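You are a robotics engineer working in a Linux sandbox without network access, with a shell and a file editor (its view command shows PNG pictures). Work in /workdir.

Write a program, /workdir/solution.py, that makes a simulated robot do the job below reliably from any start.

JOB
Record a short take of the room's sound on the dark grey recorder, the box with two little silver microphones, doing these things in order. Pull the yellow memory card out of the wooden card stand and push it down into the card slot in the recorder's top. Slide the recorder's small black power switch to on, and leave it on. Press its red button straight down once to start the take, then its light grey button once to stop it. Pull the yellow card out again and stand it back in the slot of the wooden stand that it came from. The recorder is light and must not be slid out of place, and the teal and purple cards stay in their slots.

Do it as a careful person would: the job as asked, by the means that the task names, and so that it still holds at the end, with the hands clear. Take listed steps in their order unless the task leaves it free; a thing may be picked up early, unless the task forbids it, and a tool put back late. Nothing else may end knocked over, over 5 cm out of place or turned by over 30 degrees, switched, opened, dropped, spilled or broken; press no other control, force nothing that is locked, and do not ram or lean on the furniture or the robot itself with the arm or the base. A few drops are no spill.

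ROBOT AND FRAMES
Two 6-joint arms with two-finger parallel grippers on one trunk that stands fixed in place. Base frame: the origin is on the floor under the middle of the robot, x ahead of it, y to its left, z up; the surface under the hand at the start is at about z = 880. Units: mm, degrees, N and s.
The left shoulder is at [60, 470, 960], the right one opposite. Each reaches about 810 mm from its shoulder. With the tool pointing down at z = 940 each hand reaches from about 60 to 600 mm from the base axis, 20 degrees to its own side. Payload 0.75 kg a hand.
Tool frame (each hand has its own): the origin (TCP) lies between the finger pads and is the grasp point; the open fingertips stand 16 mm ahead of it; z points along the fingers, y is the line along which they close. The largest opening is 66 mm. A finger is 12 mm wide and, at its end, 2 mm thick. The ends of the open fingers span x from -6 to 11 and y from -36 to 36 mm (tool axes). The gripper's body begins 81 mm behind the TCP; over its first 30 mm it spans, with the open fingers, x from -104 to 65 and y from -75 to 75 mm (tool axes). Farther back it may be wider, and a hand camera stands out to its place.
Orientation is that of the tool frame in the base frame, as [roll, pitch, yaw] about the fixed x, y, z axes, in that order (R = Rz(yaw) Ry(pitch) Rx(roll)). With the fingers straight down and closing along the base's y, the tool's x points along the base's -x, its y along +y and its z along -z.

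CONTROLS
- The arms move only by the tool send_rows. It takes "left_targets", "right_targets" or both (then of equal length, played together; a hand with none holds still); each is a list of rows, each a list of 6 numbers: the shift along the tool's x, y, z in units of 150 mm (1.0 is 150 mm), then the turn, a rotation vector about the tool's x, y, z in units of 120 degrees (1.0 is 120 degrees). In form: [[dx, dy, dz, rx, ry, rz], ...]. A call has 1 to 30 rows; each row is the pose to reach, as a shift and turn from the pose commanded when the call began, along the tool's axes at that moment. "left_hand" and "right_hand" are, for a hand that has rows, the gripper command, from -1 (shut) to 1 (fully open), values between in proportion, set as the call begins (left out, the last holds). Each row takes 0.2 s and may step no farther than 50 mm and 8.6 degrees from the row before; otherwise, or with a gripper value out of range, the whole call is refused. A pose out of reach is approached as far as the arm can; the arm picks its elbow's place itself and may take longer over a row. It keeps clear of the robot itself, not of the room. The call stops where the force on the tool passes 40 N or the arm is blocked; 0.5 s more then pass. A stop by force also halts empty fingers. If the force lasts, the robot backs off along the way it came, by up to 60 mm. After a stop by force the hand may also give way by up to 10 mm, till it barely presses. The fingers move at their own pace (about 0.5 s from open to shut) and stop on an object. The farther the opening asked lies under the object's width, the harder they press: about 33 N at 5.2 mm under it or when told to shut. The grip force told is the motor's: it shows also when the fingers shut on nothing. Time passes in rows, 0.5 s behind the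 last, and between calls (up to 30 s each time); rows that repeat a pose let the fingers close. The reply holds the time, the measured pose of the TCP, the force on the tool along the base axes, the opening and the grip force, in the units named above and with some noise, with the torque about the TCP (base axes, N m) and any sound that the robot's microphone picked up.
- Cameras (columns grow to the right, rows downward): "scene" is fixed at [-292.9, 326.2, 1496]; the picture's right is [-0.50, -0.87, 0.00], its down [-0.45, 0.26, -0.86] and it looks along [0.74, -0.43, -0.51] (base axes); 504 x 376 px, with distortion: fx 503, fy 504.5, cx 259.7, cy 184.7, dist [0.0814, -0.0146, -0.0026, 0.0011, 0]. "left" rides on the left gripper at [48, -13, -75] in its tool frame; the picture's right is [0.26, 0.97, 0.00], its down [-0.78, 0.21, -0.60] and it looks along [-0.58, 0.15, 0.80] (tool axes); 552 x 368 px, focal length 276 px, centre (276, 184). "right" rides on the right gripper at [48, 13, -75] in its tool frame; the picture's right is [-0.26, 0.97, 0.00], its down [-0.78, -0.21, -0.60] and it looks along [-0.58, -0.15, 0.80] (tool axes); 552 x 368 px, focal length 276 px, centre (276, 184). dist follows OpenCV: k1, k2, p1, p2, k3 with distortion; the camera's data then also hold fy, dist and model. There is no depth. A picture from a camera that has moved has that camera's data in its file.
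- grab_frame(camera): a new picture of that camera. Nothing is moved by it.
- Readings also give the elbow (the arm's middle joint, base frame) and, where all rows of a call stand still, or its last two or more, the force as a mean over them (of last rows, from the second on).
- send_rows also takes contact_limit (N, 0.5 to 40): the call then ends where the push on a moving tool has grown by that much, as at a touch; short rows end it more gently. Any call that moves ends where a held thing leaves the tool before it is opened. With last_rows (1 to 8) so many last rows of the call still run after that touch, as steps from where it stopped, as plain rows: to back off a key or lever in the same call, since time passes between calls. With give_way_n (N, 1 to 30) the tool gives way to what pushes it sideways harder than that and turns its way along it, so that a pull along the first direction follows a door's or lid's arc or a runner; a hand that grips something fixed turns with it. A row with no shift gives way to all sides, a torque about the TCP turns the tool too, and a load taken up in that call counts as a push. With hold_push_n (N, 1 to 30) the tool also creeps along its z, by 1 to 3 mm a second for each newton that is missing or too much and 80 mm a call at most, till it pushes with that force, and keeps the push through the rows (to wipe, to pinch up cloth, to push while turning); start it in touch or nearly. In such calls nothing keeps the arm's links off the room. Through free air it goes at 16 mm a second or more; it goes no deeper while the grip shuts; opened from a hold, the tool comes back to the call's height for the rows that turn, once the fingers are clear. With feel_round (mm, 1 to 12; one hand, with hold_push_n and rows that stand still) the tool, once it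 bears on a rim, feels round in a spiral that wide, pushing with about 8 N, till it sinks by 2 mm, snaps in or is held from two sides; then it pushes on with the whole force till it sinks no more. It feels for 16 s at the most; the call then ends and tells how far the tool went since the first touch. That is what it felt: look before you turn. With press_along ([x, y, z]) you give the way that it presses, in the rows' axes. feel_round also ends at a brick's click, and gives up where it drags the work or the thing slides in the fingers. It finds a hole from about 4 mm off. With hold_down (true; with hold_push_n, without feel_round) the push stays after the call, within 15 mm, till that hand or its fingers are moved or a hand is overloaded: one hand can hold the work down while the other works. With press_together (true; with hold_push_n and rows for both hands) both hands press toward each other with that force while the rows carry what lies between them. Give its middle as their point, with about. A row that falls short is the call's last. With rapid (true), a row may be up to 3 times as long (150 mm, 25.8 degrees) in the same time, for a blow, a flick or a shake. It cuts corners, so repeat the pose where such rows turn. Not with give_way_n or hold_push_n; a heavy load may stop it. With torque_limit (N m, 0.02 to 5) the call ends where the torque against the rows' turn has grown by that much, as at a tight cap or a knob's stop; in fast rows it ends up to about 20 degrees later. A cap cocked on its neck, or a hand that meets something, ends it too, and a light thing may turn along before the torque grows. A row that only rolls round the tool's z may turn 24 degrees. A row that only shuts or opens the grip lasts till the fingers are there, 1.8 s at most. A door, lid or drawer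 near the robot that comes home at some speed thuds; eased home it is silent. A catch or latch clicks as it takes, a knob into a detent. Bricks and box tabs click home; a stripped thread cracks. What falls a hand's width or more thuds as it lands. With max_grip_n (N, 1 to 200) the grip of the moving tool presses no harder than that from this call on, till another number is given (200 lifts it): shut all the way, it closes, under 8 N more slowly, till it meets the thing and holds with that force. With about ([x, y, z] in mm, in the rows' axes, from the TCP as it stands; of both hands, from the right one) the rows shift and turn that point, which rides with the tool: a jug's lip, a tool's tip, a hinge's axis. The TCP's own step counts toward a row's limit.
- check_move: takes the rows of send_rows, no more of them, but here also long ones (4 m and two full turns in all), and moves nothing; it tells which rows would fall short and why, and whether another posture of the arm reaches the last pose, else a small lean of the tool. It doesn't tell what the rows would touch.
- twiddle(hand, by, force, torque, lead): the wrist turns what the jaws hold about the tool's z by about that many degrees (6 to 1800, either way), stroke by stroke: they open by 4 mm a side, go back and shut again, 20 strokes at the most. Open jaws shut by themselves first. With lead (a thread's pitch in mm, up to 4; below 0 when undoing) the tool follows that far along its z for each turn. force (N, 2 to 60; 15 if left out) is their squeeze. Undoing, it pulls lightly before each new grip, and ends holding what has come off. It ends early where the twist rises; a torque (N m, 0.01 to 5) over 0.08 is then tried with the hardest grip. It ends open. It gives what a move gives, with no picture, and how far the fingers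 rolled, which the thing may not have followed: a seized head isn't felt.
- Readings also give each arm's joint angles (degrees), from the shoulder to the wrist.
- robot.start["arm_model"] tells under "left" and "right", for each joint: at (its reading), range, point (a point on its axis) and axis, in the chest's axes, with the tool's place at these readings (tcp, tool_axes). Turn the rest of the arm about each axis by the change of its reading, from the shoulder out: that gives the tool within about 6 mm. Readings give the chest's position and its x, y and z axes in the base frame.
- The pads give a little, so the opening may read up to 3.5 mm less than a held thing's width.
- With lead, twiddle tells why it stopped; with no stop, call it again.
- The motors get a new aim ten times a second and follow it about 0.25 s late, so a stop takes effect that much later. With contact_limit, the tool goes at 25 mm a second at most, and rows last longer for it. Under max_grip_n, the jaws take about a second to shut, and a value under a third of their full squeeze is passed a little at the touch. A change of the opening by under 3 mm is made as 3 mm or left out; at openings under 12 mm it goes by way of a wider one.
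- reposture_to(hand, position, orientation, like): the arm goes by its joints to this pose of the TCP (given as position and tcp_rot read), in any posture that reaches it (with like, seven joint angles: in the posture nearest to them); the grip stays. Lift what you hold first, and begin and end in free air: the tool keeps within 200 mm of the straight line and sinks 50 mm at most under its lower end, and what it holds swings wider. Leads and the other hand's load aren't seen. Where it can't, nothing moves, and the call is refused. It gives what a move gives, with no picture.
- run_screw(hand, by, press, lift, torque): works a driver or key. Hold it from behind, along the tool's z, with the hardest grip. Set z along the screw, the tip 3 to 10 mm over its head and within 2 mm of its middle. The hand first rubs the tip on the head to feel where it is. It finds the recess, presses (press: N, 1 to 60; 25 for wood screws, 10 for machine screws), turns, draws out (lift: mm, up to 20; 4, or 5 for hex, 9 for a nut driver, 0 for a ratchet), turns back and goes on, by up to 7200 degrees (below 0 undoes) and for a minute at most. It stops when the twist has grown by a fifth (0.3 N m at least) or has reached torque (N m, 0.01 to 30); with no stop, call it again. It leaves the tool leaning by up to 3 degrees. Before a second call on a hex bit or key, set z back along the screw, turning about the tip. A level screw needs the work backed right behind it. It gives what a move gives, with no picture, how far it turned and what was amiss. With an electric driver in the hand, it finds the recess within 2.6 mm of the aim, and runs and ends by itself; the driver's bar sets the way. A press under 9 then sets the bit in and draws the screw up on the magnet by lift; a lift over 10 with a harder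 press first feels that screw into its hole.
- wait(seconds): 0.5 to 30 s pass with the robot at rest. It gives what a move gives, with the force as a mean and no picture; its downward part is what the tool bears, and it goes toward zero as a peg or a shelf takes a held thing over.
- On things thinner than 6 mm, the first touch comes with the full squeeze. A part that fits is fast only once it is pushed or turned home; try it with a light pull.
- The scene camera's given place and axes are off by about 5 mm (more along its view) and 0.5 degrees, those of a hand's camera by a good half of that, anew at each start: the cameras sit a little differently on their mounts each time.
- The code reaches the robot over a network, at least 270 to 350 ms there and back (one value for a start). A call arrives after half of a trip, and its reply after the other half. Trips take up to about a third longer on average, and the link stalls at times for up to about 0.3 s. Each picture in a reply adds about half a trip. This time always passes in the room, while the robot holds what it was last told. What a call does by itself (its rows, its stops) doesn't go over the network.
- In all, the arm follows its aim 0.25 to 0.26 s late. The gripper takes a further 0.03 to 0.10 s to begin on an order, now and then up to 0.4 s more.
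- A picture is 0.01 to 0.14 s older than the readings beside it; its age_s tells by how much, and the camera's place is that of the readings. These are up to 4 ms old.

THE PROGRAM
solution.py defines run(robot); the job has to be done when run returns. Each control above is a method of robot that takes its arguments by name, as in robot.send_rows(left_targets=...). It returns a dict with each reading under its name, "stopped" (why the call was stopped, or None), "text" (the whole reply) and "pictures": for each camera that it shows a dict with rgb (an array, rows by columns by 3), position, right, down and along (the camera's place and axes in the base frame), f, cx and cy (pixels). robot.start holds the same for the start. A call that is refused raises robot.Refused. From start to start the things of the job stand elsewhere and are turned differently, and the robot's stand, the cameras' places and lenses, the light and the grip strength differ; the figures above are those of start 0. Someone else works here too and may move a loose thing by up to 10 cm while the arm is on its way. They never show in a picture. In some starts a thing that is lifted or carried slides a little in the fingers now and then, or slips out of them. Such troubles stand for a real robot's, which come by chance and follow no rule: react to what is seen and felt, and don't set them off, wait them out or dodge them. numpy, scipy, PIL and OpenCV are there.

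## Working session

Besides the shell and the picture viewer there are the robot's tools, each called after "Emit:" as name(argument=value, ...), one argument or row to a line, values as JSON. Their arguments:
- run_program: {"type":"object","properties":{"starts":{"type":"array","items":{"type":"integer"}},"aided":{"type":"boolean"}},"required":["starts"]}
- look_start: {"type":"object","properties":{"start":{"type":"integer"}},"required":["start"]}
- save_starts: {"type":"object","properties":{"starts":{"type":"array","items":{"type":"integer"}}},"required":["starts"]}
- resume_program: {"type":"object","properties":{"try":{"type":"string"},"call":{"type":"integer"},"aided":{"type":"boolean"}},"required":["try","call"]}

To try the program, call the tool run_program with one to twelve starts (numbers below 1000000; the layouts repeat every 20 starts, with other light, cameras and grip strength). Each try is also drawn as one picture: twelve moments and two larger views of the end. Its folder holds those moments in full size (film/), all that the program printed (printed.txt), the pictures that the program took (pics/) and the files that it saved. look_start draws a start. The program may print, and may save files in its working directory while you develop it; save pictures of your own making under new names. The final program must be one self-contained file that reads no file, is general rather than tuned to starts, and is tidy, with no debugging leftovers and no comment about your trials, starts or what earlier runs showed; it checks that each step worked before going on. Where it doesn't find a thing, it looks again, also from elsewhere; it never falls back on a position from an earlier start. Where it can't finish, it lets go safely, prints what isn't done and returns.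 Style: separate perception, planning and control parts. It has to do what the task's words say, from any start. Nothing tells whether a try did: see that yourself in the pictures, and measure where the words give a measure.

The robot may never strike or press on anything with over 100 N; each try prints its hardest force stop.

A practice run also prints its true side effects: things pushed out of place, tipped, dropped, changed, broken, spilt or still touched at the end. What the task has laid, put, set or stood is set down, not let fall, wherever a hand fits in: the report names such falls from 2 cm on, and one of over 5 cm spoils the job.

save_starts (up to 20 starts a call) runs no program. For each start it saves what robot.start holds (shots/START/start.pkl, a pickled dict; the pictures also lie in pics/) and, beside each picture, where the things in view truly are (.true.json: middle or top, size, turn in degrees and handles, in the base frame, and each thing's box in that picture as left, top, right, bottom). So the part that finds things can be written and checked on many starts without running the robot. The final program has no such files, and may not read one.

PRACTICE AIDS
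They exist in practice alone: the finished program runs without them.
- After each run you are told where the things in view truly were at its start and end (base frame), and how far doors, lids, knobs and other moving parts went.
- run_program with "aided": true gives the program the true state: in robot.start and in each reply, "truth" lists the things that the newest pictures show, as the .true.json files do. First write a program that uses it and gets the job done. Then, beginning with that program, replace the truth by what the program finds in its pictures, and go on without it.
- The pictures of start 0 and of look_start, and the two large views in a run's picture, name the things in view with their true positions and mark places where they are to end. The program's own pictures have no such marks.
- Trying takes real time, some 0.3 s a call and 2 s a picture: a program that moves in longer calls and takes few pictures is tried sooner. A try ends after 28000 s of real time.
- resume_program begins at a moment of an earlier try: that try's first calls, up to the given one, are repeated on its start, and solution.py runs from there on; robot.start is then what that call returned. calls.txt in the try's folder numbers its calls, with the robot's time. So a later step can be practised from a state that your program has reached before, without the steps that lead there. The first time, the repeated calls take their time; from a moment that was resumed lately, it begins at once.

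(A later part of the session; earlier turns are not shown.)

```bash
cd /workdir; cat src/f_arm.py src/g_hand.py
```

```text
# ---------------------------------------------------------------------------- control

class Arm:
    """Drives the left arm so that its readings, not its commands, arrive.

    A joint only follows once its aim leads it by the friction's worth (`PLAY`) beyond the sag
    under its load (`offset`). The aim is kept in joint angles, and both are added to it.
    """

    PLAY = np.array([0.12, 1.05, 0.3, 0.08, 0.1, 0.08])

    def __init__(self, robot):
        self.robot, self.model, self.clicks = robot, ArmModel(robot.start), 0
        self.read(robot.start)
        self.aim, self.offset, self.waist_direction = self.joints.copy(), np.zeros(6), 1

    def read(self, reply):
        self.reply, self.reading, self.opening = reply, tool_reading(reply), reply["left_opening"]
        self.clicks += str(reply.get("heard")).count("click")
        told = np.array(reply["left_joint angles"])[ArmModel.MOVING]
        exact = self.model.solve(self.reading, told)
        self.joints = told if exact is None else exact

    def send(self, aims, opening=None, **options):
        """Plays a list of joint aims."""
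        if opening is not None:
            options["left_hand"] = 2 * opening / FULL_OPENING - 1
        for first in range(0, len(aims), 30):
            back = np.linalg.inv(self.model.forward(self.aim)[0])
            steps = [back @ self.model.forward(aim)[0] for aim in aims[first:first + 30]]
            rows = [[*(step[:3, 3] / 150.0), *(turn_vector(step[:3, :3]) / 120.0)] for step in steps]
            self.read(self.robot.send_rows(left_targets=np.array(rows).tolist(), **options))
            self.aim = np.array(aims[first:first + 30][-1])
            if self.reply["stopped"]:
                self.aim = self.joints + self.offset
                raise Setback(f"the arm was stopped ({self.reply['stopped']})")

    def learn_offset(self, before, direction):
        moved = np.abs(self.joints - before) > 0.15
        sliding = moved & (np.abs(direction) > 0.9)
        slack = self.aim - self.joints - self.offset
        explained = np.where(sliding, np.sign(direction) * self.PLAY, np.clip(slack, -1.2 * self.PLAY, 1.2 * self.PLAY))
        self.offset += np.clip(slack - explained, -1.0, 1.0)

    def move(self, reading, step=20.0, opening=None):
        """Goes straight through free air till the tool reads about so."""
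        before = self.joints
        path = joint_path(self.model, before, straight_path(self.reading, reading, step))
        if path is None:
            raise Setback("a pose is out of the arm's reach")
        direction, aims = np.clip((self.aim - before - self.offset) / self.PLAY, -1, 1), []
        for joints, following in zip([before, *path], path):
            direction = np.clip(direction + (following - joints) / 0.04, -1, 1)
            if not aims:
                aims.append(joints + self.offset + 0.9 * direction * self.PLAY)
            aims.append(following + self.offset + direction * self.PLAY)
        self.send(aims + aims[-1:] * (3 if path[-1][ELBOW] < 55.0 else 0), opening)
        self.learn_offset(before, direction)
        self.waist_direction = 1 if direction[WAIST] > 0 else -1

    def shift(self, shift, rows=1):
        """Shifts the aim a little without turning it."""
        change = np.linalg.solve(self.model.forward(self.joints)[1], [*shift, 0, 0, 0])
        self.send([self.aim + change * (row + 1) / rows for row in range(rows)])

    def steer(self, error, drop):
        """One step down that also works against a level error.

        The outward part is kept so small that shoulder and elbow don't reverse. The waist sticks
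        and jumps, so it is left alone while it is near enough.
        """
        lever = self.model.forward(self.joints)[1][:3, WAIST]
        sideways = unit(lever)
        outward = np.cross(sideways, UP)
        swing = np.clip(0.7 * error @ sideways, -0.9, 0.9) * (abs(error @ sideways) > 0.5)
        if swing * self.waist_direction < 0:
            self.waist_direction *= -1
            swing += self.waist_direction * 1.5 * self.PLAY[WAIST] * np.linalg.norm(lever)
        self.shift(swing * sideways + np.clip(0.5 * error @ outward, -0.7, 0.7) * outward - drop * UP)

    def snatch_up(self):
        """Lifts the tool quickly by the shoulder alone, so that it leaves a button without bouncing."""
        upward = np.eye(6)[SHOULDER] * np.sign(self.model.forward(self.joints)[1][2, SHOULDER])
        self.send([self.aim + upward * angle for angle in (4.0, 7.5)])

    def grip(self, opening, rows=3, force=200):
        self.send([self.aim] * rows, opening, max_grip_n=force)


class Hand:
    """Moves the hand by sight, relative to the recorder and the stand."""

    # Viewpoints as (fingertip in the thing's frame, tilts): open fingers frame the thing, shut ones stand beside it.
    OPEN_VIEWS = {RECORDER: ([-10.0, 0.0, 70.0], ROOMY_TILTS), STAND: ([-25.0, 15.0, 60.0], SLANTING_TILTS)}
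    SHUT_VIEWS = {RECORDER: ([-80.0, 40.0, 70.0], ROOMY_TILTS), STAND: ([-50.0, 55.0, 60.0], ROOMY_TILTS)}
    DETOURS = [(0, 0), (-60, 0), (-30, -70), (-80, 60)]
    SAFE_HEIGHT, DROP = 40.0, 1.2

    def __init__(self, robot):
        self.robot, self.arm, self.tracker = robot, Arm(robot), Tracker(robot.start)
        self.home, self.card, self.frame_data = self.arm.reading[:3, 3], None, robot.start["pictures"]["left"]
        self.tracker.take(self.frame_data, self.arm.reading, self.arm.opening)

    # ---- looking

    def picture(self):
        self.frame_data = self.robot.grab_frame(camera="left")["pictures"]["left"]
        picture = self.tracker.take(self.frame_data, self.arm.reading, self.arm.opening)
        if self.card is not None:
            picture.hide(self.tracker.mount, apply(self.card.pose, card_corners()))
        return picture

    def look(self, thing):
        """Returns a new picture that shows a thing, and the camera's pose in its frame."""
        picture = self.picture()
        if not self.tracker.refine(thing, picture):
            raise Setback(f"the {thing.name} isn't where it was")
        return picture, self.tracker.view(thing, picture)

    def glance(self, thing):
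        """Like look, for when the fingers may hide too much."""
        self.tracker.refine(thing, self.picture(), widely=False)

    def guess(self, thing):
        """Takes a thing's rough place from the scene camera; tells whether something like it shows."""
        picture = Picture(self.robot.grab_frame(camera="scene")["pictures"]["scene"])
        score, place = self.tracker.glimpse(thing, picture, picture.pose, (400.0, 150.0), 400.0)
        if score > 0.25:
            self.tracker.place(thing, place)
        return score > 0.25

    def view(self, thing, anchor, detour=(0, 0)):
        """Goes to where the hand camera has a good view of a thing that stands at a pose."""
        point, tilts = (self.OPEN_VIEWS if self.card is None else self.SHUT_VIEWS)[thing]
        point = np.add(point, [*detour, 0.0])
        self.go_over(anchor, point, 25.0, tilts=tilts,
                     opening=FULL_OPENING if self.card is None else None)

    def seek(self, thing):
        """Looks for a thing around its supposed place; returns what look does, or None."""
        supposed = self.tracker.pose(thing)
        for detour in self.DETOURS:
            anchor = supposed
            for _ in range(3):
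                try:
                    self.view(thing, anchor, detour)
                except Setback:
                    break
                picture = self.picture()
                if not any(detour) and thing in self.tracker.fixed and self.tracker.refine(thing, picture):
                    return picture, self.tracker.view(thing, picture)
                if not self.tracker.relocate(thing, picture):
                    break
                self.tracker.refine(thing, picture)
                anchor, detour = self.tracker.pose(thing), (0, 0)
        return None

    def find(self, thing):
        """Seeks a thing; failing that, asks the scene camera with the arm out of its way, and seeks again."""
        sight = self.seek(thing)
        if sight is None:
            self.go_home()
            sight = self.guess(thing) and self.seek(thing)
        if not sight:
            raise Failure(f"the {thing.name} can't be found")
        return sight

    # ---- moving

    def where(self, thing, tool_point=FINGERTIP):
        return apply(np.linalg.inv(self.tracker.pose(thing)) @ self.tracker.true_pose(self.arm.reading), tool_point)

    def lean_for(self, anchor, point, least):
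        return least_lean(self.arm.model, self.arm.joints, lambda lean: self.tracker.reading_for(anchor @ hand_over(point, lean)), least)

    def go_over(self, anchor, point, lean, tool_point=FINGERTIP, tilts=SLIGHT_TILTS, **options):
        """Goes to a point of a frame, with the first tilt that suits the arm."""
        poses = [anchor @ hand_over(np.asarray(point, float), lean, tool_point, tilt) for tilt in tilts]
        self.arm.move(easiest(self.arm.model, self.arm.joints, map(self.tracker.reading_for, poses)), **options)

    def go(self, thing, *arguments, **options):
        self.go_over(self.tracker.pose(thing), *arguments, **options)

    def steer(self, thing, point, tool_point=FINGERTIP, drop=0.0):
        self.arm.steer(self.tracker.pose(thing)[:3, :3] @ (point - self.where(thing, tool_point)), drop)

    def lower(self, thing, point, tool_point=FINGERTIP, give=14.0):
        """Steps straight down to a point, or till the aim has gone `give` beyond something in the way.

        Returns where the tool's point has got to, and how far the aim is beyond it.
        """
        here, lead = self.where(thing, tool_point), 0.0
        while here[2] > point[2] + self.DROP / 2 and lead <= give:
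            self.steer(thing, point, tool_point, self.DROP)
            height, here = here[2], self.where(thing, tool_point)
            lead = max(0.0, lead + self.DROP - (height - here[2]))
        return here, lead

    def settle(self, thing, point, tool_point=FINGERTIP, give=14.0):
        """Like lower, but then takes the aim back so that the hand neither presses nor sinks any farther."""
        lead = self.lower(thing, point, tool_point, give)[1]
        self.arm.shift(UP * (lead + 1.5))
        return self.where(thing, tool_point)

    @property
    def tip(self):
        return FINGERTIP if self.card is None else self.card.foot

    def lift(self, height, step=6.0):
        """Moves the tip straight up, tilting the hand about it only if the arm is too short otherwise."""
        tip, rotation = apply(self.arm.reading, self.tip) + UP * height, self.arm.reading[:3, :3]
        rotations = [turn([0, -tilt, 0]) @ rotation for tilt in LEAST_TILTS]
        self.arm.move(easiest(self.arm.model, self.arm.joints, [frame(r, tip - r @ self.tip) for r in rotations], 30.0), step)

    def rise(self):
        """Goes straight up till the fingers and the card are above everything on the table."""
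        for height in (self.SAFE_HEIGHT / 3, self.SAFE_HEIGHT):
            missing = height - self.where(RECORDER, self.tip)[2]
            if missing > 6.0:
                self.lift(missing)

    def go_home(self):
        """Goes to where the hand began, turned as for work."""
        self.rise()
        self.go_over(np.eye(4), self.home, 10.0, np.zeros(3), LEAST_TILTS)
```

```bash
cd /workdir; cat src/a_head.py src/b_see.py src/b_spot.py
```

```text
"""Record a short take on the field recorder, with the left arm and its hand camera.

Units are mm and degrees. Each thing has a frame of its own: the origin in the middle of its top,
x towards its back, y to its left, z up.
"""
import collections
import itertools

import cv2
import numpy as np
from scipy.ndimage import gaussian_filter1d, map_coordinates, maximum_filter1d
from scipy.spatial.transform import Rotation

# ---------------------------------------------------------------------------- the things' shapes

TABLE_Z = 880.0
RECORDER_HEIGHT = 38.0
RECORDER_SLOT = np.array([25.0, -55.0, 0.0])
DISPLAY, DISPLAY_SIZE = np.array([20.0, 25.0, 0.0]), (28.0, 94.0)
RED_BUTTON = np.array([-28.0, 55.0, 3.0])
GREY_BUTTON = np.array([-28.0, 10.0, 3.0])
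BUTTON_SIZE = (18.0, 26.0)
SWITCH_OFF = np.array([-34.0, -60.0, 9.0])
SWITCH_TRAVEL = 12.0
STAND_SIZE = (45.0, 135.0, 18.0)
STAND_SLOTS = [np.array([0.0, y, 0.0]) for y in (45.0, 0.0, -45.0)]
SLOT_SIZE = (4.0, 26.0)
SLOT_DEPTH = 12.0
CARD_SIZE = np.array([2.0, 24.0, 32.0])

FULL_OPENING = 66.0
FINGERTIP_Z = 16.0
FINGERTIP_X = (-1.86, 7.93)
FINGERTIP = np.array([3.0, 0.0, FINGERTIP_Z])
FINGERTIP_CORNER = np.array([-1.5, 0.0, FINGERTIP_Z])
UP = np.array([0.0, 0.0, 1.0])


class Failure(Exception):
    """A step can't be finished."""


class Setback(Failure):
    """A step went wrong in a way that another try may mend."""


# ---------------------------------------------------------------------------- geometry

def turn(vector):
    """The rotation matrix of a rotation vector."""
    return Rotation.from_rotvec(np.asarray(vector, float), degrees=True).as_matrix()


def turn_vector(rotation):
    return Rotation.from_matrix(rotation).as_rotvec(degrees=True)


def frame(rotation, position):
    pose = np.eye(4)
    pose[:3, :3], pose[:3, 3] = rotation, position
    return pose


def upright_frame(place):
    """The pose of something that stands at place = (x, y, z, yaw)."""
    return frame(turn(UP * place[3]), place[:3])


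def apply(pose, points):
    return np.asarray(points, float) @ pose[:3, :3].T + pose[:3, 3]


def nearest_rotation(columns):
    u, _, vt = np.linalg.svd(np.transpose(columns))
    return u @ vt


def unit(vectors):
    return vectors / np.linalg.norm(vectors, axis=-1, keepdims=True)


def tool_reading(reply):
    rotation = Rotation.from_euler("xyz", reply["left_tcp_rot"], degrees=True).as_matrix()
    return frame(rotation, reply["left_position"])


# ---------------------------------------------------------------------------- perception: pictures

GREY, RED, BLUE, WOOD = range(4)
RIDGE, DARK_INSIDE, BRIGHT_INSIDE = 0, 1, -1
Fit = collections.namedtuple("Fit", "state information fitting seen")


class Picture:
    """One camera picture with its lens and its pose as read."""

    def __init__(self, data):
        self.rgb = np.asarray(data["rgb"], np.float32)
        self.height, self.width = self.rgb.shape[:2]
        self.pose = frame(nearest_rotation([data["right"], data["down"], data["along"]]), data["position"])
        self.focal = np.array([data["f"], data.get("fy", data["f"])])
        self.centre = np.array([data["cx"], data["cy"]]) - 0.5
        self.distortion = data.get("dist")
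        self.clear = np.ones((self.height, self.width), np.uint8)
        self.channels = [self.rgb.mean(2), self.rgb[..., 0], self.rgb[..., 2], self.rgb[..., 0] - self.rgb[..., 2]]

    def project(self, pose, points):
        """Array coordinates (column, row) of points, seen by this lens from a pose."""
        local = (np.asarray(points, float) - pose[:3, 3]) @ pose[:3, :3]
        plane = np.clip(local[..., :2] / np.maximum(local[..., 2:], 1.0), -20.0, 20.0)
        if self.distortion is not None:
            k1, k2, p1, p2, k3 = self.distortion
            x, y = plane[..., :1], plane[..., 1:]
            r2 = np.minimum(x * x + y * y, 1.2)
            skew = np.concatenate([2 * p1 * x * y + p2 * (r2 + 2 * x * x), p1 * (r2 + 2 * y * y) + 2 * p2 * x * y], -1)
            plane = plane * (1 + r2 * (k1 + r2 * (k2 + r2 * k3))) + skew
        return plane * self.focal + self.centre

    def hide(self, pose, corners, margin=4):
        """Marks what a convex body in front of the camera covers."""
        hull = cv2.convexHull(np.round(self.project(pose, corners)).astype(np.int32))
        cv2.fillConvexPoly(self.clear, hull, 0)
        cv2.polylines(self.clear, [hull], True, 0, 2 * margin + 1)

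    def shows(self, pixels):
        column, row = np.round(pixels[..., 0]).astype(int), np.round(pixels[..., 1]).astype(int)
        inside = (column > 3) & (column < self.width - 4) & (row > 3) & (row < self.height - 4)
        return inside & (self.clear[row * inside, column * inside] > 0)

    def sample(self, channel, pixels):
        return map_coordinates(self.channels[channel], [pixels[..., 1], pixels[..., 0]], order=1, mode="nearest")


class Edges:
    """Points along a thing's edges, each with its direction, outward side, polarity and channel."""

    def __init__(self):
        self.points, self.along, self.outward = np.zeros((3, 0, 3))
        self.polarity, self.channel = np.zeros((2, 0), int)

    @property
    def softness(self):
        """How many pixels count as one at each point: the wood's rounded outline is less sharp."""
        return np.where(self.channel == WOOD, 2.2, 1.0)

    def add_line(self, start, end, outward, polarity, channel=GREY, inset=1.5, spacing=2.5):
        start, end = np.asarray(start, float), np.asarray(end, float)
        length = np.linalg.norm(end - start)
        count = max(2, int(length / spacing))
        along = np.tile((end - start) / length, (count, 1))
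        self.points = np.vstack([self.points, start + along * np.linspace(inset, length - inset, count)[:, None]])
        self.along = np.vstack([self.along, along])
        self.outward = np.vstack([self.outward, np.tile(outward, (count, 1))])
        self.polarity = np.append(self.polarity, [polarity] * count)
        self.channel = np.append(self.channel, [channel] * count)

    def add_rectangle(self, centre, size, polarity, **options):
        for start, end, outward in rectangle_sides(centre, size):
            self.add_line(start, end, outward, polarity, **options)


def rectangle_sides(centre, size):
    """Start, end and outward direction of each side of a level rectangle."""
    half = np.array([size[0], size[1], 0.0]) / 2
    for outward in np.array([[1.0, 0, 0], [0, 1, 0], [-1, 0, 0], [0, -1, 0]]):
        middle, run = centre + outward * half, np.cross(UP, outward) * half
        yield middle - run, middle + run, outward


class EdgeSearch:
    """How much a picture looks like an edge, at steps across each edge point of a model."""

    STEP = 0.25

    def __init__(self, picture, pose, edges, reach):
        self.pixels = picture.project(pose, edges.points)
        tangent = unit(picture.project(pose, edges.points + 0.1 * edges.along) - self.pixels + 1e-9)
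        outward = picture.project(pose, edges.points + 0.1 * edges.outward) - self.pixels
        self.normal = tangent[:, ::-1] * [1, -1]
        self.normal *= np.where((self.normal * outward).sum(1) < 0, -1, 1)[:, None]
        steps = np.arange(-reach - 3, reach + 3.01, self.STEP)
        across = self.pixels[:, None] + self.normal[:, None] * steps[:, None]
        patch = across[:, :, None] + tangent[:, None, None] * np.arange(-2, 3)[:, None]
        profile = np.zeros(across.shape[:2])
        for channel in set(edges.channel):
            profile[edges.channel == channel] = picture.sample(channel, patch[edges.channel == channel]).mean(2)
        step = gaussian_filter1d(profile, 2.5, axis=1, order=1) * 4 * edges.polarity[:, None]
        ridge = gaussian_filter1d(profile, 3.2, axis=1, order=2) * -16
        strength = np.where((edges.polarity == RIDGE)[:, None], ridge, step) * picture.shows(across)
        self.offsets, self.strength = steps[12:-12], strength[:, 12:-12]
        self.visible = picture.shows(self.pixels)

    def peaks(self, least=2.0):
        """The edge pixel of each point, and whether there is one."""
        rows = np.arange(len(self.pixels))
        best = self.strength.argmax(1)
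        index = np.clip(best, 1, len(self.offsets) - 2)
        before, peak, after = (self.strength[rows, index + k] for k in (-1, 0, 1))
        fraction = 0.5 * (before - after) / (before - 2 * peak + after - 1e-9)
        found = (best == index) & (peak > least) & (np.minimum(before, after) > 0) & self.visible
        offset = self.offsets[index] + self.STEP * np.clip(fraction, -1, 1)
        return self.pixels + self.normal * offset[:, None], found


def fit_edges(picture, edges, camera_pose_of, prior, covariance, reaches, start=None, least=2.0):
    """Adjusts parameters till a model's edges lie on a picture's.

    camera_pose_of gives the camera's pose in the model's frame for some parameters. Returns the
    parameters, the information that the picture adds, and which points fit and are in view.
    """
    state = np.array(prior if start is None else start, float)
    prior_weight = np.linalg.inv(covariance)
    for reach in reaches:
        search = EdgeSearch(picture, camera_pose_of(state), edges, reach)
        pixels, found = search.peaks(least)

        def misfit(x):
            offset = ((picture.project(camera_pose_of(x), edges.points) - pixels) * search.normal).sum(1)
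            return (offset / edges.softness)[found]

        slope = np.stack([(misfit(state + 0.01 * e) - misfit(state)) / 0.01 for e in np.eye(len(state))], 1)
        for width in (reach / 2, reach / 4, reach / 6, reach / 6):
            error = misfit(state)
            weighted = slope.T / (1 + (error / width) ** 2)
            information = weighted @ slope
            state -= np.linalg.solve(information + prior_weight, weighted @ error + prior_weight @ (state - prior))
    fitting = found.copy()
    fitting[found] = np.abs(misfit(state)) < 0.8
    return Fit(state, information, fitting, search.visible)


def likely_starts(picture, edges, camera_pose_of, prior, changes, count=4, reach=36):
    """Of some changes to the parameters, the few distinct ones that put a model on the most edges."""
    search = EdgeSearch(picture, camera_pose_of(prior), edges, reach)
    slope = [((picture.project(camera_pose_of(prior + e), edges.points) - search.pixels) * search.normal).sum(1)
             for e in np.eye(len(prior))]
    support = maximum_filter1d(np.clip(search.strength, 0.0, 6.0), 9, axis=1)
    index = np.clip(np.round((changes @ slope + reach) / search.STEP).astype(int), 0, support.shape[1] - 1)
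    score = support[np.arange(len(support)), index].sum(1)
    for _ in range(count):
        best = changes[score.argmax()]
        score[np.linalg.norm(changes - best, axis=1) < 3.0] = -1.0
        yield prior + best


# ---------------------------------------------------------------------------- perception: models

def recorder_edges():
    edges = Edges()
    edges.add_rectangle(np.zeros(3), (83.0, 140.0), RIDGE, inset=4.0)
    edges.add_rectangle(DISPLAY, DISPLAY_SIZE, DARK_INSIDE)
    edges.add_rectangle(RECORDER_SLOT, (3.85, 25.85), DARK_INSIDE, inset=1.2, spacing=1.5)
    edges.add_rectangle(GREY_BUTTON, BUTTON_SIZE, BRIGHT_INSIDE, inset=2.0)
    edges.add_rectangle(RED_BUTTON, BUTTON_SIZE, BRIGHT_INSIDE, channel=RED, inset=2.0)
    for x in (-48.7, 48.7):
        edges.add_rectangle(np.array([x, -78.55, 0.0]), (4.1, 4.1), BRIGHT_INSIDE, inset=1.8)
    return edges


def stand_edges(eye, empty_slot, rounding=2.0, shaded=0.35):
    """The stand's outline as seen from a point of its frame, and the slots' rims where no card hides them.

    The outermost strip of its rounded edges is shaded and doesn't show as wood.
    """
    edges = Edges()
    for start, end, outward in rectangle_sides(np.zeros(3), np.subtract(STAND_SIZE[:2], 2 * rounding)):
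        side_in_view = (eye - start) @ outward > rounding
        axis = -UP * (STAND_SIZE[2] - rounding if side_in_view else rounding)
        sight = unit(np.cross(end - start, eye - start - axis))
        shift = axis + (rounding - shaded) * sight * np.sign(sight @ outward)
        edges.add_line(start + shift, end + shift, outward, BRIGHT_INSIDE, channel=WOOD, inset=4.0)
    for slot in STAND_SLOTS:
        for start, end, outward in rectangle_sides(slot, SLOT_SIZE):
            if slot is empty_slot or (outward[1] and (eye - start) @ outward > 5.0):
                edges.add_line(start, end, outward, DARK_INSIDE, inset=1.2, spacing=1.0 if outward[1] else 2.0)
    return edges


def card_edges(eye, blur=0.12):
    """The card's outline as seen from a point of its frame, whose origin is the middle of its foot.

    The foot itself is left out, as its bright contacts blur it.
    """
    edges, centre, half, axes = Edges(), UP * CARD_SIZE[2] / 2, CARD_SIZE / 2 - blur, np.eye(3)
    for (a, b), (side_a, side_b) in itertools.product(itertools.combinations(range(3), 2), itertools.product((-1, 1), repeat=2)):
        normal_a, normal_b, run = side_a * axes[a], side_b * axes[b], axes[3 - a - b] * half
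        middle = centre + (normal_a + normal_b) * half
        if ((eye - middle) @ normal_a > 0) != ((eye - middle) @ normal_b > 0) and normal_b[2] >= 0:
            short = run[0] > 0
            edges.add_line(middle - run, middle + run, normal_a + normal_b, DARK_INSIDE, channel=BLUE,
                           inset=0.8 if short else 1.8, spacing=0.5 if short else 1.2 if run[1] > 0 else 3.0)
    return edges


def card_corners():
    return np.array(list(itertools.product((-0.5, 0.5), (-0.5, 0.5), (0, 1)))) * CARD_SIZE


def finger_edges(opening):
    """The outline of both fingers in the tool frame."""
    edges = Edges()
    rear, front = FINGERTIP_X
    for side in (-1, 1):
        def at(x, outside, z):
            return [x, side * (opening / 2 + outside), z]

        edges.add_line(at(front, 2.27, 16), at(15.4, 17.5, -20), [1, 0, 0], DARK_INSIDE, inset=2.0, spacing=2.0)
        edges.add_line(at(rear, 0, 16), at(front, 0, 16), [0, -side, 0], DARK_INSIDE, inset=2.0, spacing=1.8)
        edges.add_line(at(rear, 0, 16), at(-14.9, 3.7, -20), [0, -side, 0], DARK_INSIDE, inset=2.0, spacing=2.0)
    return edges


def finger_bodies(opening):
    """The corners of convex bodies that enclose the fingers, in the tool frame."""
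    sections = [(16, FINGERTIP_X, (0, 2.3)), (-29, (-18.2, 17.3), (0, 21.3)), (-36, (-21, 21), (0, 29)),
                (-50, (-26, 24), (0, 32)), (-70, (-33, 22), (0, 27))]
    for side, pair in itertools.product((-1, 1), zip(sections, sections[1:])):
        yield [[x, side * (opening / 2 + y), z] for z, xs, ys in pair for x in xs for y in ys]


# ---------------------------------------------------------------------------- perception: colours

def ramp(values, low, high):
    return np.clip((values - low) / (high - low), 0.0, 1.0)


def colour_maps(picture):
    """How much each pixel looks red, wooden, yellow, amber, dark or light grey, from 0 to 1."""
    rgb = cv2.GaussianBlur(picture.rgb, (0, 0), 0.6) + 5.0
    grey = rgb.mean(2)
    low, high = np.percentile(grey[picture.clear > 0], [60, 95])
    neutral = (picture.clear > 0) & (grey >= low) & (grey <= high) & (np.ptp(rgb, axis=2) < 0.35 * grey)
    rgb /= np.median(rgb[neutral], axis=0) if neutral.sum() > 200 else high
    warm, sunny = np.log(rgb[..., 0] / rgb[..., 1]), np.log(rgb[..., 1] / rgb[..., 2])
    body = cv2.medianBlur((np.clip(rgb.mean(2), 0, 2) * 127).astype(np.uint8), 3) / 127.0
    dark = ramp(body, 0.62, 0.45) * ramp(np.hypot(warm, sunny), 0.5, 0.3)
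    return {
        "red": ramp(warm, 0.3, 0.55) * ramp(sunny, 0.4, 0.25),
        "wood": ramp(sunny, 0.17, 0.3) * ramp(warm, 0.02, 0.1) * ramp(warm, 0.7, 0.5),
        "yellow": ramp(sunny - 1.5 * warm, 0.35, 0.6) * ramp(warm, -0.3, -0.15),
        "amber": ramp(sunny, 0.5, 0.7) * ramp(warm, 0.0, 0.1),
        "dark": dark,
        "light": ramp(body, 0.42, 0.62) * ramp(np.hypot(warm, sunny), 0.35, 0.2),
    }


def patch(centre, size, hole=(0.0, 0.0)):
    """A test for lying in a level rectangle, but not in a smaller one about the same centre."""
    def contains(x, y):
        dx, dy = 2 * np.abs(x - centre[0]), 2 * np.abs(y - centre[1])
        return (dx < size[0]) & (dy < size[1]) & ~((dx < hole[0]) & (dy < hole[1]))
    return contains


RECORDER_LOOKS = [("red", 3, patch(RED_BUTTON, (14, 22))), ("dark", 2, patch(RED_BUTTON, (42, 52), (26, 34))),
                  ("light", 2, patch(GREY_BUTTON, (14, 22))), ("dark", 1, patch(GREY_BUTTON, (42, 52), (26, 34))),
                  ("dark", 2, patch((0, -48), (96, 60)))]
STAND_LOOKS = [("wood", 3, patch((0, 0), (40, 130))), ("wood", -1, patch((0, 0), (80, 110), (56, 110))),
               ("wood", -1, patch((0, 0), (40, 170), (40, 146)))]


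def spot(picture, pose, looks, height, centre, radius, yaws, cell=3.0):
    """Where on a level plane a pattern of colours shows best: (score up to 1, (x, y, yaw))."""
    maps = colour_maps(picture)
    span = np.arange(-radius - 90, radius + 91, cell)
    x, y = np.meshgrid(span + centre[0], span + centre[1], indexing="ij")
    pixels = picture.project(pose, np.stack([x, y, np.full_like(x, height)], -1)).astype(np.float32)
    shown = picture.shows(pixels)
    plane = {name: (2 * cv2.remap(maps[name].astype(np.float32), pixels, None, cv2.INTER_LINEAR) - 1) * shown
             for name in {look[0] for look in looks}}
    allowed = np.hypot(x - centre[0], y - centre[1]) <= radius
    near = np.meshgrid(*[np.arange(-32, 33) * cell] * 2, indexing="ij")
    best = (-1.0, None)
    for yaw in yaws:
        cos, sin = np.cos(np.radians(yaw)), np.sin(np.radians(yaw))
        kernels = dict.fromkeys(plane, 0.0)
        for name, weight, contains in looks:
            inside = contains(cos * near[0] + sin * near[1], cos * near[1] - sin * near[0])
            kernels[name] = kernels[name] + weight * inside / inside.sum()
        score = sum(cv2.filter2D(plane[name], -1, kernel, borderType=cv2.BORDER_CONSTANT) for name, kernel in kernels.items())
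        score = np.where(allowed, cv2.GaussianBlur(score, (0, 0), 0.7), -np.inf) / sum(abs(look[1]) for look in looks)
        index = np.unravel_index(score.argmax(), score.shape)
        if score[index] > best[0]:
            best = (float(score[index]), np.array([x[index], y[index], yaw]))
    return best
```

```bash
cd /workdir; cat src/c_track.py src/d_read.py src/e_plan.py src/z_dev.py
```

```text
# ---------------------------------------------------------------------------- perception: tracking

class Thing:
    """A tracked thing: its height, its colours, and where its x, y and yaw lie in the tracker's state."""

    def __init__(self, name, first, height, looks):
        self.name, self.height, self.looks = name, height, looks
        self.own = np.arange(first, first + 3)
        self.indices = np.r_[0:4, self.own]

    def pose(self, table_z, x, y, yaw):
        return upright_frame([x, y, table_z + self.height, yaw])


RECORDER = Thing("recorder", 4, RECORDER_HEIGHT, RECORDER_LOOKS)
STAND = Thing("card stand", 7, STAND_SIZE[2], STAND_LOOKS)


def agreement(fit, edges):
    """The share of the edge points in view that fit; those that tell x and those that tell y count alike."""
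    across = np.abs(edges.outward[:, 0]) > 0.5
    shares = [(fit.fitting[part].sum() + 1) / (fit.seen[part].sum() + 1) for part in (across, ~across)]
    return np.mean(shares) * (fit.fitting.sum() >= 28)


class Tracker:
    """Keeps the things' places relative to the hand, from the hand camera's pictures.

    The TCP's position is taken as read. Its true orientation is the read one, turned by a small
    rotation. One Kalman filter estimates that rotation, the table's height and the things' places.
    """

    NEARBY = np.array(list(itertools.product([0], [0], [0], (-4, 0, 4), *[np.arange(-12, 12.1, 1.0)] * 2, np.arange(-6, 6.1, 2.0))))

    def __init__(self, start):
        self.last_reading = tool_reading(start)
        self.given_mount = np.linalg.inv(self.last_reading) @ Picture(start["pictures"]["left"]).pose
        self.mount, self.mount_quality, self.backdrop = self.given_mount, 0.0, None
        self.state = np.r_[np.zeros(3), TABLE_Z, np.zeros(6)]
        self.covariance = np.diag(np.r_[4.0, 4.0, 4.0, 8.0, np.full(6, 50.0)] ** 2)
        self.empty_slot, self.fixed = None, set()

    def true_pose(self, reading, error=None):
        return frame(turn(self.state[:3] if error is None else error) @ reading[:3, :3], reading[:3, 3])

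    def reading_for(self, pose):
        return self.true_pose(pose, -self.state[:3])

    def pose(self, thing):
        return thing.pose(*self.state[thing.indices[3:]])

    def view(self, thing, picture):
        """The camera's pose in a thing's frame."""
        return np.linalg.inv(self.pose(thing)) @ self.true_pose(picture.reading) @ self.mount

    def calibrate(self, data):
        """Finds the camera's true place on the hand from the outline of the open fingers."""
        self.backdrop = data["rgb"] if self.backdrop is None else np.maximum(self.backdrop, data["rgb"])
        picture, edges = Picture({**data, "rgb": self.backdrop}), finger_edges(FULL_OPENING)

        def mount_of(x):
            return frame(turn(x[3:]) @ self.given_mount[:3, :3], self.given_mount[:3, 3] + x[:3])

        spread = np.diag([20, 20, 20, 0.4, 0.4, 0.4]) ** 2
        starts = itertools.product((-5, 0, 5), (-2, 2), (-6, 0, 6), [0], [0], [0])
        fits = [fit_edges(picture, edges, mount_of, np.zeros(6), spread, (12, 6, 3, 2), s, least=6.0) for s in starts]
        best = max(fits, key=lambda fit: fit.fitting.sum())
        if best.fitting.sum() / best.seen.sum() > self.mount_quality:
            self.mount, self.mount_quality = mount_of(best.state), best.fitting.sum() / best.seen.sum()

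    def take(self, data, reading, opening):
        """Prepares a new hand picture, and lets the estimates age with the way travelled."""
        if opening > FULL_OPENING - 0.5 and self.mount_quality < 0.92:
            self.calibrate(data)
        picture = Picture(data)
        picture.reading = reading
        for body in finger_bodies(opening):
            picture.hide(self.mount, body)
        step = np.linalg.inv(self.last_reading) @ reading
        way = np.linalg.norm(step[:3, 3]) + 3 * np.linalg.norm(turn_vector(step[:3, :3]))
        self.covariance += np.diag(np.r_[[0.1 + 0.003 * way] * 3, 0.0, [0.3 + 0.015 * way, 0.3 + 0.015 * way, 0.2] * 2] ** 2)
        for together in ([3], [4, 7], [5, 8]):
            self.covariance[np.ix_(together, together)] += (0.4 + 0.012 * way) ** 2
        self.last_reading = reading
        return picture

    def doubt(self, thing, shift=2.0, yaw=1.0):
        """Allows for a thing having been nudged."""
        self.covariance[thing.own, thing.own] += np.square([shift, shift, yaw])

    def place(self, thing, place):
        """Starts afresh from a rough place (x, y, yaw)."""
        self.state[thing.own] = place
        self.covariance[thing.own, :] = self.covariance[:, thing.own] = 0.0
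        self.doubt(thing, 20.0, 10.0)
        self.fixed.discard(thing)

    def glimpse(self, thing, picture, pose, centre, radius):
        """The score and the rough place of what looks most like a thing, near a place."""
        return spot(picture, pose, thing.looks, self.pose(thing)[2, 3], centre, radius, range(-90, 91, 10))

    def relocate(self, thing, picture):
        """Seeks a thing all over a hand picture; tells whether something like it shows."""
        camera = self.true_pose(picture.reading) @ self.mount
        score, place = self.glimpse(thing, picture, camera, camera[:2, 3], 200.0)
        self.last_score = score
        if score > 0.3:
            self.place(thing, place)
        return score > 0.3

    def refine(self, thing, picture, widely=True):
        """Fits a thing at its expected place, or else within a centimetre; tells whether it was there."""
        def camera_pose_of(x):
            return np.linalg.inv(thing.pose(*x[3:])) @ self.true_pose(picture.reading, x[:3]) @ self.mount

        def fit_from(start):
            return fit_edges(picture, edges, camera_pose_of, prior, self.covariance[block], (8, 5, 3, 2), start)

        edges = recorder_edges() if thing is RECORDER else stand_edges(self.view(STAND, picture)[:3, 3], self.empty_slot)
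        prior, block = self.state[thing.indices], np.ix_(thing.indices, thing.indices)
        fit = fit_from(prior)
        if widely and agreement(fit, edges) < 0.88:
            self.doubt(thing, 4.0, 2.0)
            starts = [prior, *likely_starts(picture, edges, camera_pose_of, prior, self.NEARBY)]
            fit = max(map(fit_from, starts), key=lambda candidate: agreement(candidate, edges))
        self.quality = (int(fit.fitting.sum()), int(fit.seen.sum()), round(float(agreement(fit, edges)), 2))
        if agreement(fit, edges) < 0.75:
            return False
        self.state += self.covariance[:, thing.indices] @ np.linalg.solve(self.covariance[block], fit.state - prior)
        weight = np.linalg.inv(self.covariance)
        weight[block] += fit.information
        self.covariance = np.linalg.inv(weight)
        if min(fit.information[4, 4], fit.information[5, 5]) > 3.0:
            self.fixed.add(thing)
        return True


# ---------------------------------------------------------------------------- perception: card, switch, display

def grid(centre, first, second, size, cell):
    """Points that cover a rectangle spanned by two axes."""
    along_first, along_second = (np.arange(-length / 2, length / 2 + cell / 2, cell) for length in size)
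    return centre + along_first[:, None, None] * np.eye(3)[first] + along_second[None, :, None] * np.eye(3)[second]


def colour_share(picture, view, colour, points):
    """How much of a colour shows at some points; what is hidden counts as none."""
    pixels = picture.project(view, points)
    values = map_coordinates(colour_maps(picture)[colour], [pixels[..., 1], pixels[..., 0]], order=1)
    return float((values * picture.shows(pixels)).mean())


def yellow_share(picture, view, slot):
    """How yellow it is where the label of a card standing in a slot would be."""
    return colour_share(picture, view, "yellow", grid(slot + [-1.0, 0.0, 9.0], 1, 2, (14.0, 10.0), 1.0))


def switch_travel(picture, view):
    """How far the white stripe on the power switch stands from off; None if it doesn't show."""
    cell, margin = 0.2, 4.0
    pixels = picture.project(view, grid(SWITCH_OFF + [SWITCH_TRAVEL / 2, 0, 0], 0, 1, (SWITCH_TRAVEL + 2 * margin, 6.0), cell))
    profile = np.median(picture.sample(GREY, pixels), axis=1)
    ridge = gaussian_filter1d(profile, 3.0) - gaussian_filter1d(profile, 12.0)
    peak = ridge.argmax()
    return peak * cell - margin if picture.shows(pixels[peak]).all() and ridge[peak] > 15.0 else None


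def display_image(picture, view):
    """The display's brightness, seen squarely; NaN where it is hidden."""
    pixels = picture.project(view, grid(DISPLAY, 0, 1, np.subtract(DISPLAY_SIZE, 6.0), 0.5))
    return np.where(picture.shows(pixels), cv2.GaussianBlur(picture.sample(RED, pixels), (0, 0), 1.5), np.nan)


def display_is_lit(picture, view):
    return colour_share(picture, view, "amber", grid(DISPLAY, 0, 1, np.subtract(DISPLAY_SIZE, 6.0), 2.0)) > 0.15


def likeness(first, second):
    """The correlation of two display images."""
    shown = np.isfinite(first + second)
    if shown.mean() < 0.5:
        raise Setback("the display is hidden")
    return float(np.corrcoef(first[shown], second[shown])[0, 1])


class HeldCard:
    """The card's pose in the tool frame. Between the pads it can only slide and roll in its own plane."""

    SPREAD = np.diag([0.4, 5.0, 1.0, 10.0]) ** 2

    def __init__(self, pose):
        across, up = np.array([0.0, -1.0, 0.0]), unit(pose[:3, 2] * [1, 0, 1])
        self.pose = frame(np.transpose([across, np.cross(up, across), up]), pose[:3, 3] * [1, 0, 1])

    @property
    def foot(self):
        return self.pose[:3, 3]

    @property
    def lean(self):
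        """The tool's lean at which the card stands upright."""
        return float(np.degrees(np.arctan2(self.pose[0, 2], -self.pose[2, 2])))

    def outline(self, data, mount):
        """The picture without the fingers, which hide all but the card's far end."""
        picture = Picture(data)
        for body in finger_bodies(0.0):
            picture.hide(mount, body, margin=3)
        return picture

    def measure(self, data, mount):
        """Fits the card's outline against a light background; tells whether that worked."""
        picture = self.outline(data, mount)
        pivot = apply(np.linalg.inv(self.pose), FINGERTIP - [0, 0, 4]) * [0, 1, 1]

        def pose_of(x):
            rotation = turn([x[3], 0.0, 0.0])
            return self.pose @ frame(rotation, x[:3] + pivot - rotation @ pivot)

        def view_of(x):
            return np.linalg.inv(pose_of(x)) @ mount

        def fit_from(state):
            for reaches in ((6, 4), (3, 2)):
                edges = card_edges(view_of(state)[:3, 3])
                fit = fit_edges(picture, edges, view_of, np.zeros(4), self.SPREAD, reaches, state, least=10.0)
                state = fit.state
            directions = np.abs(edges.along).argmax(1)
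            return np.mean([fit.fitting[directions == axis].sum() / max(fit.seen[directions == axis].sum(), 2) for axis in range(3)]), fit

        best_score, best = 0.0, None
        for slide, roll in itertools.product((0, -2.5, 2.5, -5, 5), (0, -8, 8, -16, 16)):
            score, fit = fit_from(np.array([0.0, slide, 0.0, roll]))
            if score > best_score + 0.05:
                best_score, best = score, fit
            if best_score > 0.9:
                break
        self.quality = (round(best_score, 2), None if best is None else best.state)
        if best_score < 0.8:
            return False
        self.pose = pose_of(best.state)
        return True
# ---------------------------------------------------------------------------- planning

WAIST, SHOULDER, ELBOW, FOREARM, WRIST, ROLL = range(6)
MOST_LEAN, EASY_BEND = 35.0, 38.0

# Tilts of the hand towards the robot, in the order of choice. A tilt adds reach and keeps the wrist
# away from what stands behind the things; the card needs little of it, its label is seen best with much.
SLIGHT_TILTS = (0, 2, 4)
LEAST_TILTS = range(0, 37, 3)
ROOMY_TILTS = (*range(12, 37, 3), 8, 4, 0)
SLANTING_TILTS = (25, 30, 35, 20, 15, 10, 5, 0)


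class ArmModel:
    """The left arm's kinematics. Of the seven joint readings, six belong to moving joints."""

    MOVING = [0, 1, 3, 4, 5, 6]

    def __init__(self, start):
        model = start["arm_model"]["left"]
        chest = frame(nearest_rotation(start["chest axes"]), start["chest position"])
        self.zero = np.array(model["at"])[self.MOVING]
        self.limits = np.array(model["range"])[self.MOVING].T
        self.pivots = apply(chest, model["point"])[self.MOVING]
        self.axes = unit(np.array(model["axis"])[self.MOVING]) @ chest[:3, :3].T
        self.tool = chest @ frame(nearest_rotation(model["tool_axes"]), model["tcp"])

    def forward(self, joints, point=(0.0, 0.0, 0.0)):
        """The tool's pose, and the Jacobian (mm and degrees per degree) of a point of the tool."""
        carried, axes, pivots = np.eye(4), [], []
        for axis, pivot, rotation in zip(self.axes, self.pivots, turn(self.axes * (joints - self.zero)[:, None])):
            axes.append(carried[:3, :3] @ axis)
            pivots.append(apply(carried, pivot))
            carried = carried @ frame(rotation, pivot - rotation @ pivot)
        pose = carried @ self.tool
        return pose, np.vstack([np.radians(np.cross(axes, apply(pose, point) - pivots)).T, np.transpose(axes)])

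    def solve(self, target, joints, margin=1.0):
        """The joint angles for a pose, found from nearby ones; None if it is out of reach."""
        joints = np.array(joints, float)
        for _ in range(60):
            pose, jacobian = self.forward(joints)
            error = np.r_[target[:3, 3] - pose[:3, 3], turn_vector(target[:3, :3] @ pose[:3, :3].T)]
            if np.abs(error).max() < 1e-3:
                return joints if np.all((joints > self.limits[0] + margin) & (joints < self.limits[1] - margin)) else None
            step = np.linalg.lstsq(jacobian, error, rcond=None)[0]
            joints += step * min(1.0, 10.0 / np.abs(step).max())
        return None


def hand_over(point, lean, tool_point=FINGERTIP, tilt=0.0):
    """The tool's pose in a thing's frame, with a point of the tool at a point of the thing.

    The fingers close along the thing's x and point down. They lean by `lean` so that the wrist is
    on the thing's left, which brings it nearer to the shoulder, and by `tilt` towards its front.
    """
    rotation = turn([0, -tilt, 0]) @ np.array([[0.0, -1, 0], [-1, 0, 0], [0, 0, -1]]) @ turn([0, lean, 0])
    return frame(rotation, point - rotation @ tool_point)


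def least_lean(model, joints, reading_at, least):
    """The least lean at which the arm reaches a pose with the elbow well bent."""
    for lean in np.arange(least, MOST_LEAN, 2.0):
        solution = model.solve(reading_at(lean), joints)
        if solution is not None and solution[ELBOW] > EASY_BEND + 4.0:
            return lean
    return MOST_LEAN


def easiest(model, joints, readings, bend=EASY_BEND):
    """The first of some poses that bends the elbow so far and is clear of the joints' limits, else the best."""
    def ease(reading):
        solution = model.solve(reading, joints, margin=6.0)
        return 0.0 if solution is None else min(solution[ELBOW], bend)

    return max(readings, key=ease)


def joint_path(model, joints, poses):
    """The joint angles along some poses, bridging those out of reach on the way; None if the last one is."""
    known = {0: joints}
    for index, pose in enumerate(poses, 1):
        solution = model.solve(pose, known[max(known)])
        if solution is not None:
            known[index] = solution
    if len(poses) not in known:
        return None
    return np.transpose([np.interp(np.arange(len(poses)) + 1, list(known), angles) for angles in zip(*known.values())])


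def straight_path(start, end, step, turn_step=5.0):
    """Poses along the straight way from one pose to another, without the first."""
    shift, rotation = end[:3, 3] - start[:3, 3], turn_vector(end[:3, :3] @ start[:3, :3].T)
    count = int(max(np.linalg.norm(shift) / step, np.linalg.norm(rotation) / turn_step)) + 1
    return [frame(turn(rotation * k) @ start[:3, :3], start[:3, 3] + shift * k) for k in np.arange(1, count + 1) / count]




# ---- dev
import pickle as _pk
class _Log:
    def __init__(s,r): s._r=r; s.start=r.start; s.calls=[]; s.notes=[]
    def __getattr__(s,n):
        f=getattr(s._r,n)
        def g(**k):
            r=f(**k); s.calls.append((n,k,{a:b for a,b in r.items() if a not in('pictures',)},{c:{a:b for a,b in p.items()} for c,p in r.get('pictures',{}).items()})); return r
        return g
_run=run
def note(*a): LOG.notes.append((len(LOG.calls),)+a)
def _wrap(cls,name,after):
    f=getattr(cls,name)
    def g(s,*a,**k):
        r=f(s,*a,**k);after(s,r,*a,**k);return r
    setattr(cls,name,g)
def _r(x,n=1): return np.round(x,n).tolist() if x is not None else None
_wrap(Tracker,'refine',lambda s,r,th,P,*a,**k:(note('look',s.state.copy(),s.mount.copy(),P.reading.copy(),HAND.arm.opening,th is STAND,r,s.empty_slot,None if HAND.card is None else HAND.card.pose.copy()),note('t','refine',th.name[:4],('glance' if k else 'main'),r,getattr(s,'quality',0),_r(s.state))))
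_wrap(Tracker,'relocate',lambda s,r,th,P:note('t','relocate',th.name[:4],_r(s.last_score,2),_r(s.state[th.own])))
_wrap(Tracker,'calibrate',lambda s,r,d:note('t','calib',_r(s.mount_quality,2),_r(s.mount[:3,3])))
_wrap(Hand,'guess',lambda s,r,th:note('t','guess',r,_r(s.tracker.state[th.own])))
_wrap(Hand,'lower',lambda s,r,th,p,*a,**k:note('t','lower',_r(r[0]-[p[0],p[1],0]),_r(r[1])))
_wrap(HeldCard,'measure',lambda s,r,*a:note('t','card',r,s.quality[0],_r(s.quality[1]),_r(s.foot),_r(s.lean)))
_wrap(Arm,'move',lambda s,r,t,*a,**k:note('t','move',_r(s.reading[:3,3]-t[:3,3]),_r(s.offset),_r(s.joints[2])))
def _wf(name):
    f=globals()[name]
    def g(*a):
        r=f(*a);note('t',name,_r(r,2));return r
    globals()[name]=g
for _n in ('yellow_share','switch_travel','likeness'): _wf(_n)
def _set(s,r,*a): globals()['HAND']=s
_wrap(Hand,'__init__',_set)
_print=print
def print(*a): note('t','PRINT',*a);_print(len(LOG.calls),*a)
def run(robot):
    global LOG
    L=LOG=_Log(robot); L.Refused=robot.Refused
    np.set_printoptions(precision=1,suppress=True,linewidth=170)
    try: _run(L)
    finally: _pk.dump((robot.start,L.calls,L.notes),open('log.pkl','wb'))
```

```bash
cd /workdir; cat tools/calls.py; python3 tools/calls.py 019_start11 108-119; cat tools/sum.py
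```

```text
# calls.py RUN lo-hi
exec(open('tools/dv.py').read())
s,c,n=loadrun(sys.argv[1])
for rng in sys.argv[2:]:
  lo,hi=map(int,rng.split('-'))
  for i in range(lo,hi+1):
    nm,k,r=c[i-1][:3]
    if nm!='send_rows': print(i,nm);continue
    T={t['name']:t for t in r.get('truth',[])}
    def g(n,key): return T[n].get(key) if n in T else None
    st=[round(T[n].get('value',T[n].get('slid',np.nan)),1) if n in T else None for n in ('recorder power switch',"recorder's red button","recorder's grey button")]
    print(i,r['clock'],len(k['left_targets']),'tip',apply(tool_reading(r),FINGERTIP),'open',r['left_opening'],r['left_gripper_force'],'F',r['left_wrist_force'],r.get('heard'),st)
108 145.1 1 tip [492.61 230.37 935.41] open 0.9 0.0 F [4.5, -2.5, 7.5] None [nan, nan, nan]
109 146.2 1 tip [492.51 231.9  933.7 ] open 0.9 0.1 F [4.3, -2.9, 7.3] None [nan, nan, nan]
110 147.2 1 tip [492.48 232.1  933.29] open 0.9 0.0 F [2.2, -1.6, 7.0] None [nan, nan, nan]
111 148.2 1 tip [492.91 231.9  932.4 ] open 0.9 0.1 F [2.7, -3.5, 6.9] None [nan, nan, nan]
112 149.3 1 tip [493.14 232.   931.6 ] open 0.9 0.0 F [2.9, -2.8, 6.9] None [nan, nan, nan]
113 150.3 1 tip [493.41 231.8  930.5 ] open 0.9 0.1 F [2.1, -1.3, 6.0] None [nan, nan, nan]
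114 151.4 1 tip [493.01 232.1  928.8 ] open 0.9 0.1 F [4.4, -2.7, 6.8] None [nan, nan, nan]
115 152.4 1 tip [492.08 232.72 926.88] open 0.9 0.1 F [3.7, -1.8, 5.9] None [nan, nan, nan]
116 154.2 2 tip [493.4  232.45 922.03] open 0.0 26.1 F [-1.1, 1.1, 10.2] click, click [nan, nan, nan]
117 155.5 2 tip [494.35 232.13 964.05] open 0.0 25.8 F [12.3, -4.6, -2.1] None [nan, nan, nan]
118 157.2 4 tip [508.79 196.64 974.24] open 65.9 0.0 F [-18.8, 9.5, -6.2] None [nan, nan, nan]
119 grab_frame
# sum.py RUNGLOB : clicks, reads
import sys,pickle,glob,numpy as np
for d in sorted(glob.glob('runs/'+sys.argv[1]+'*')):
    if not glob.glob(d+'/log.pkl'): continue
    s,c,n=pickle.load(open(d+'/log.pkl','rb'));T=[x for x in n if x[1]=='t']
    print(d[5:],'heard',[(i,x[2]['heard']) for i,x in enumerate(c,1) if x[2].get('heard')],'sw',[x[3] for x in T if x[2]=='switch_travel'],'like',[x[3] for x in T if x[2]=='likeness'],'yel',[x[3] for x in T if x[2]=='yellow_share'],'minagree',min(x[6][2] for x in T if x[2]=='refine' and x[4]=='main' and x[5]),'mount',[x[3] for x in T if x[2]=='calib'][-1:])
```

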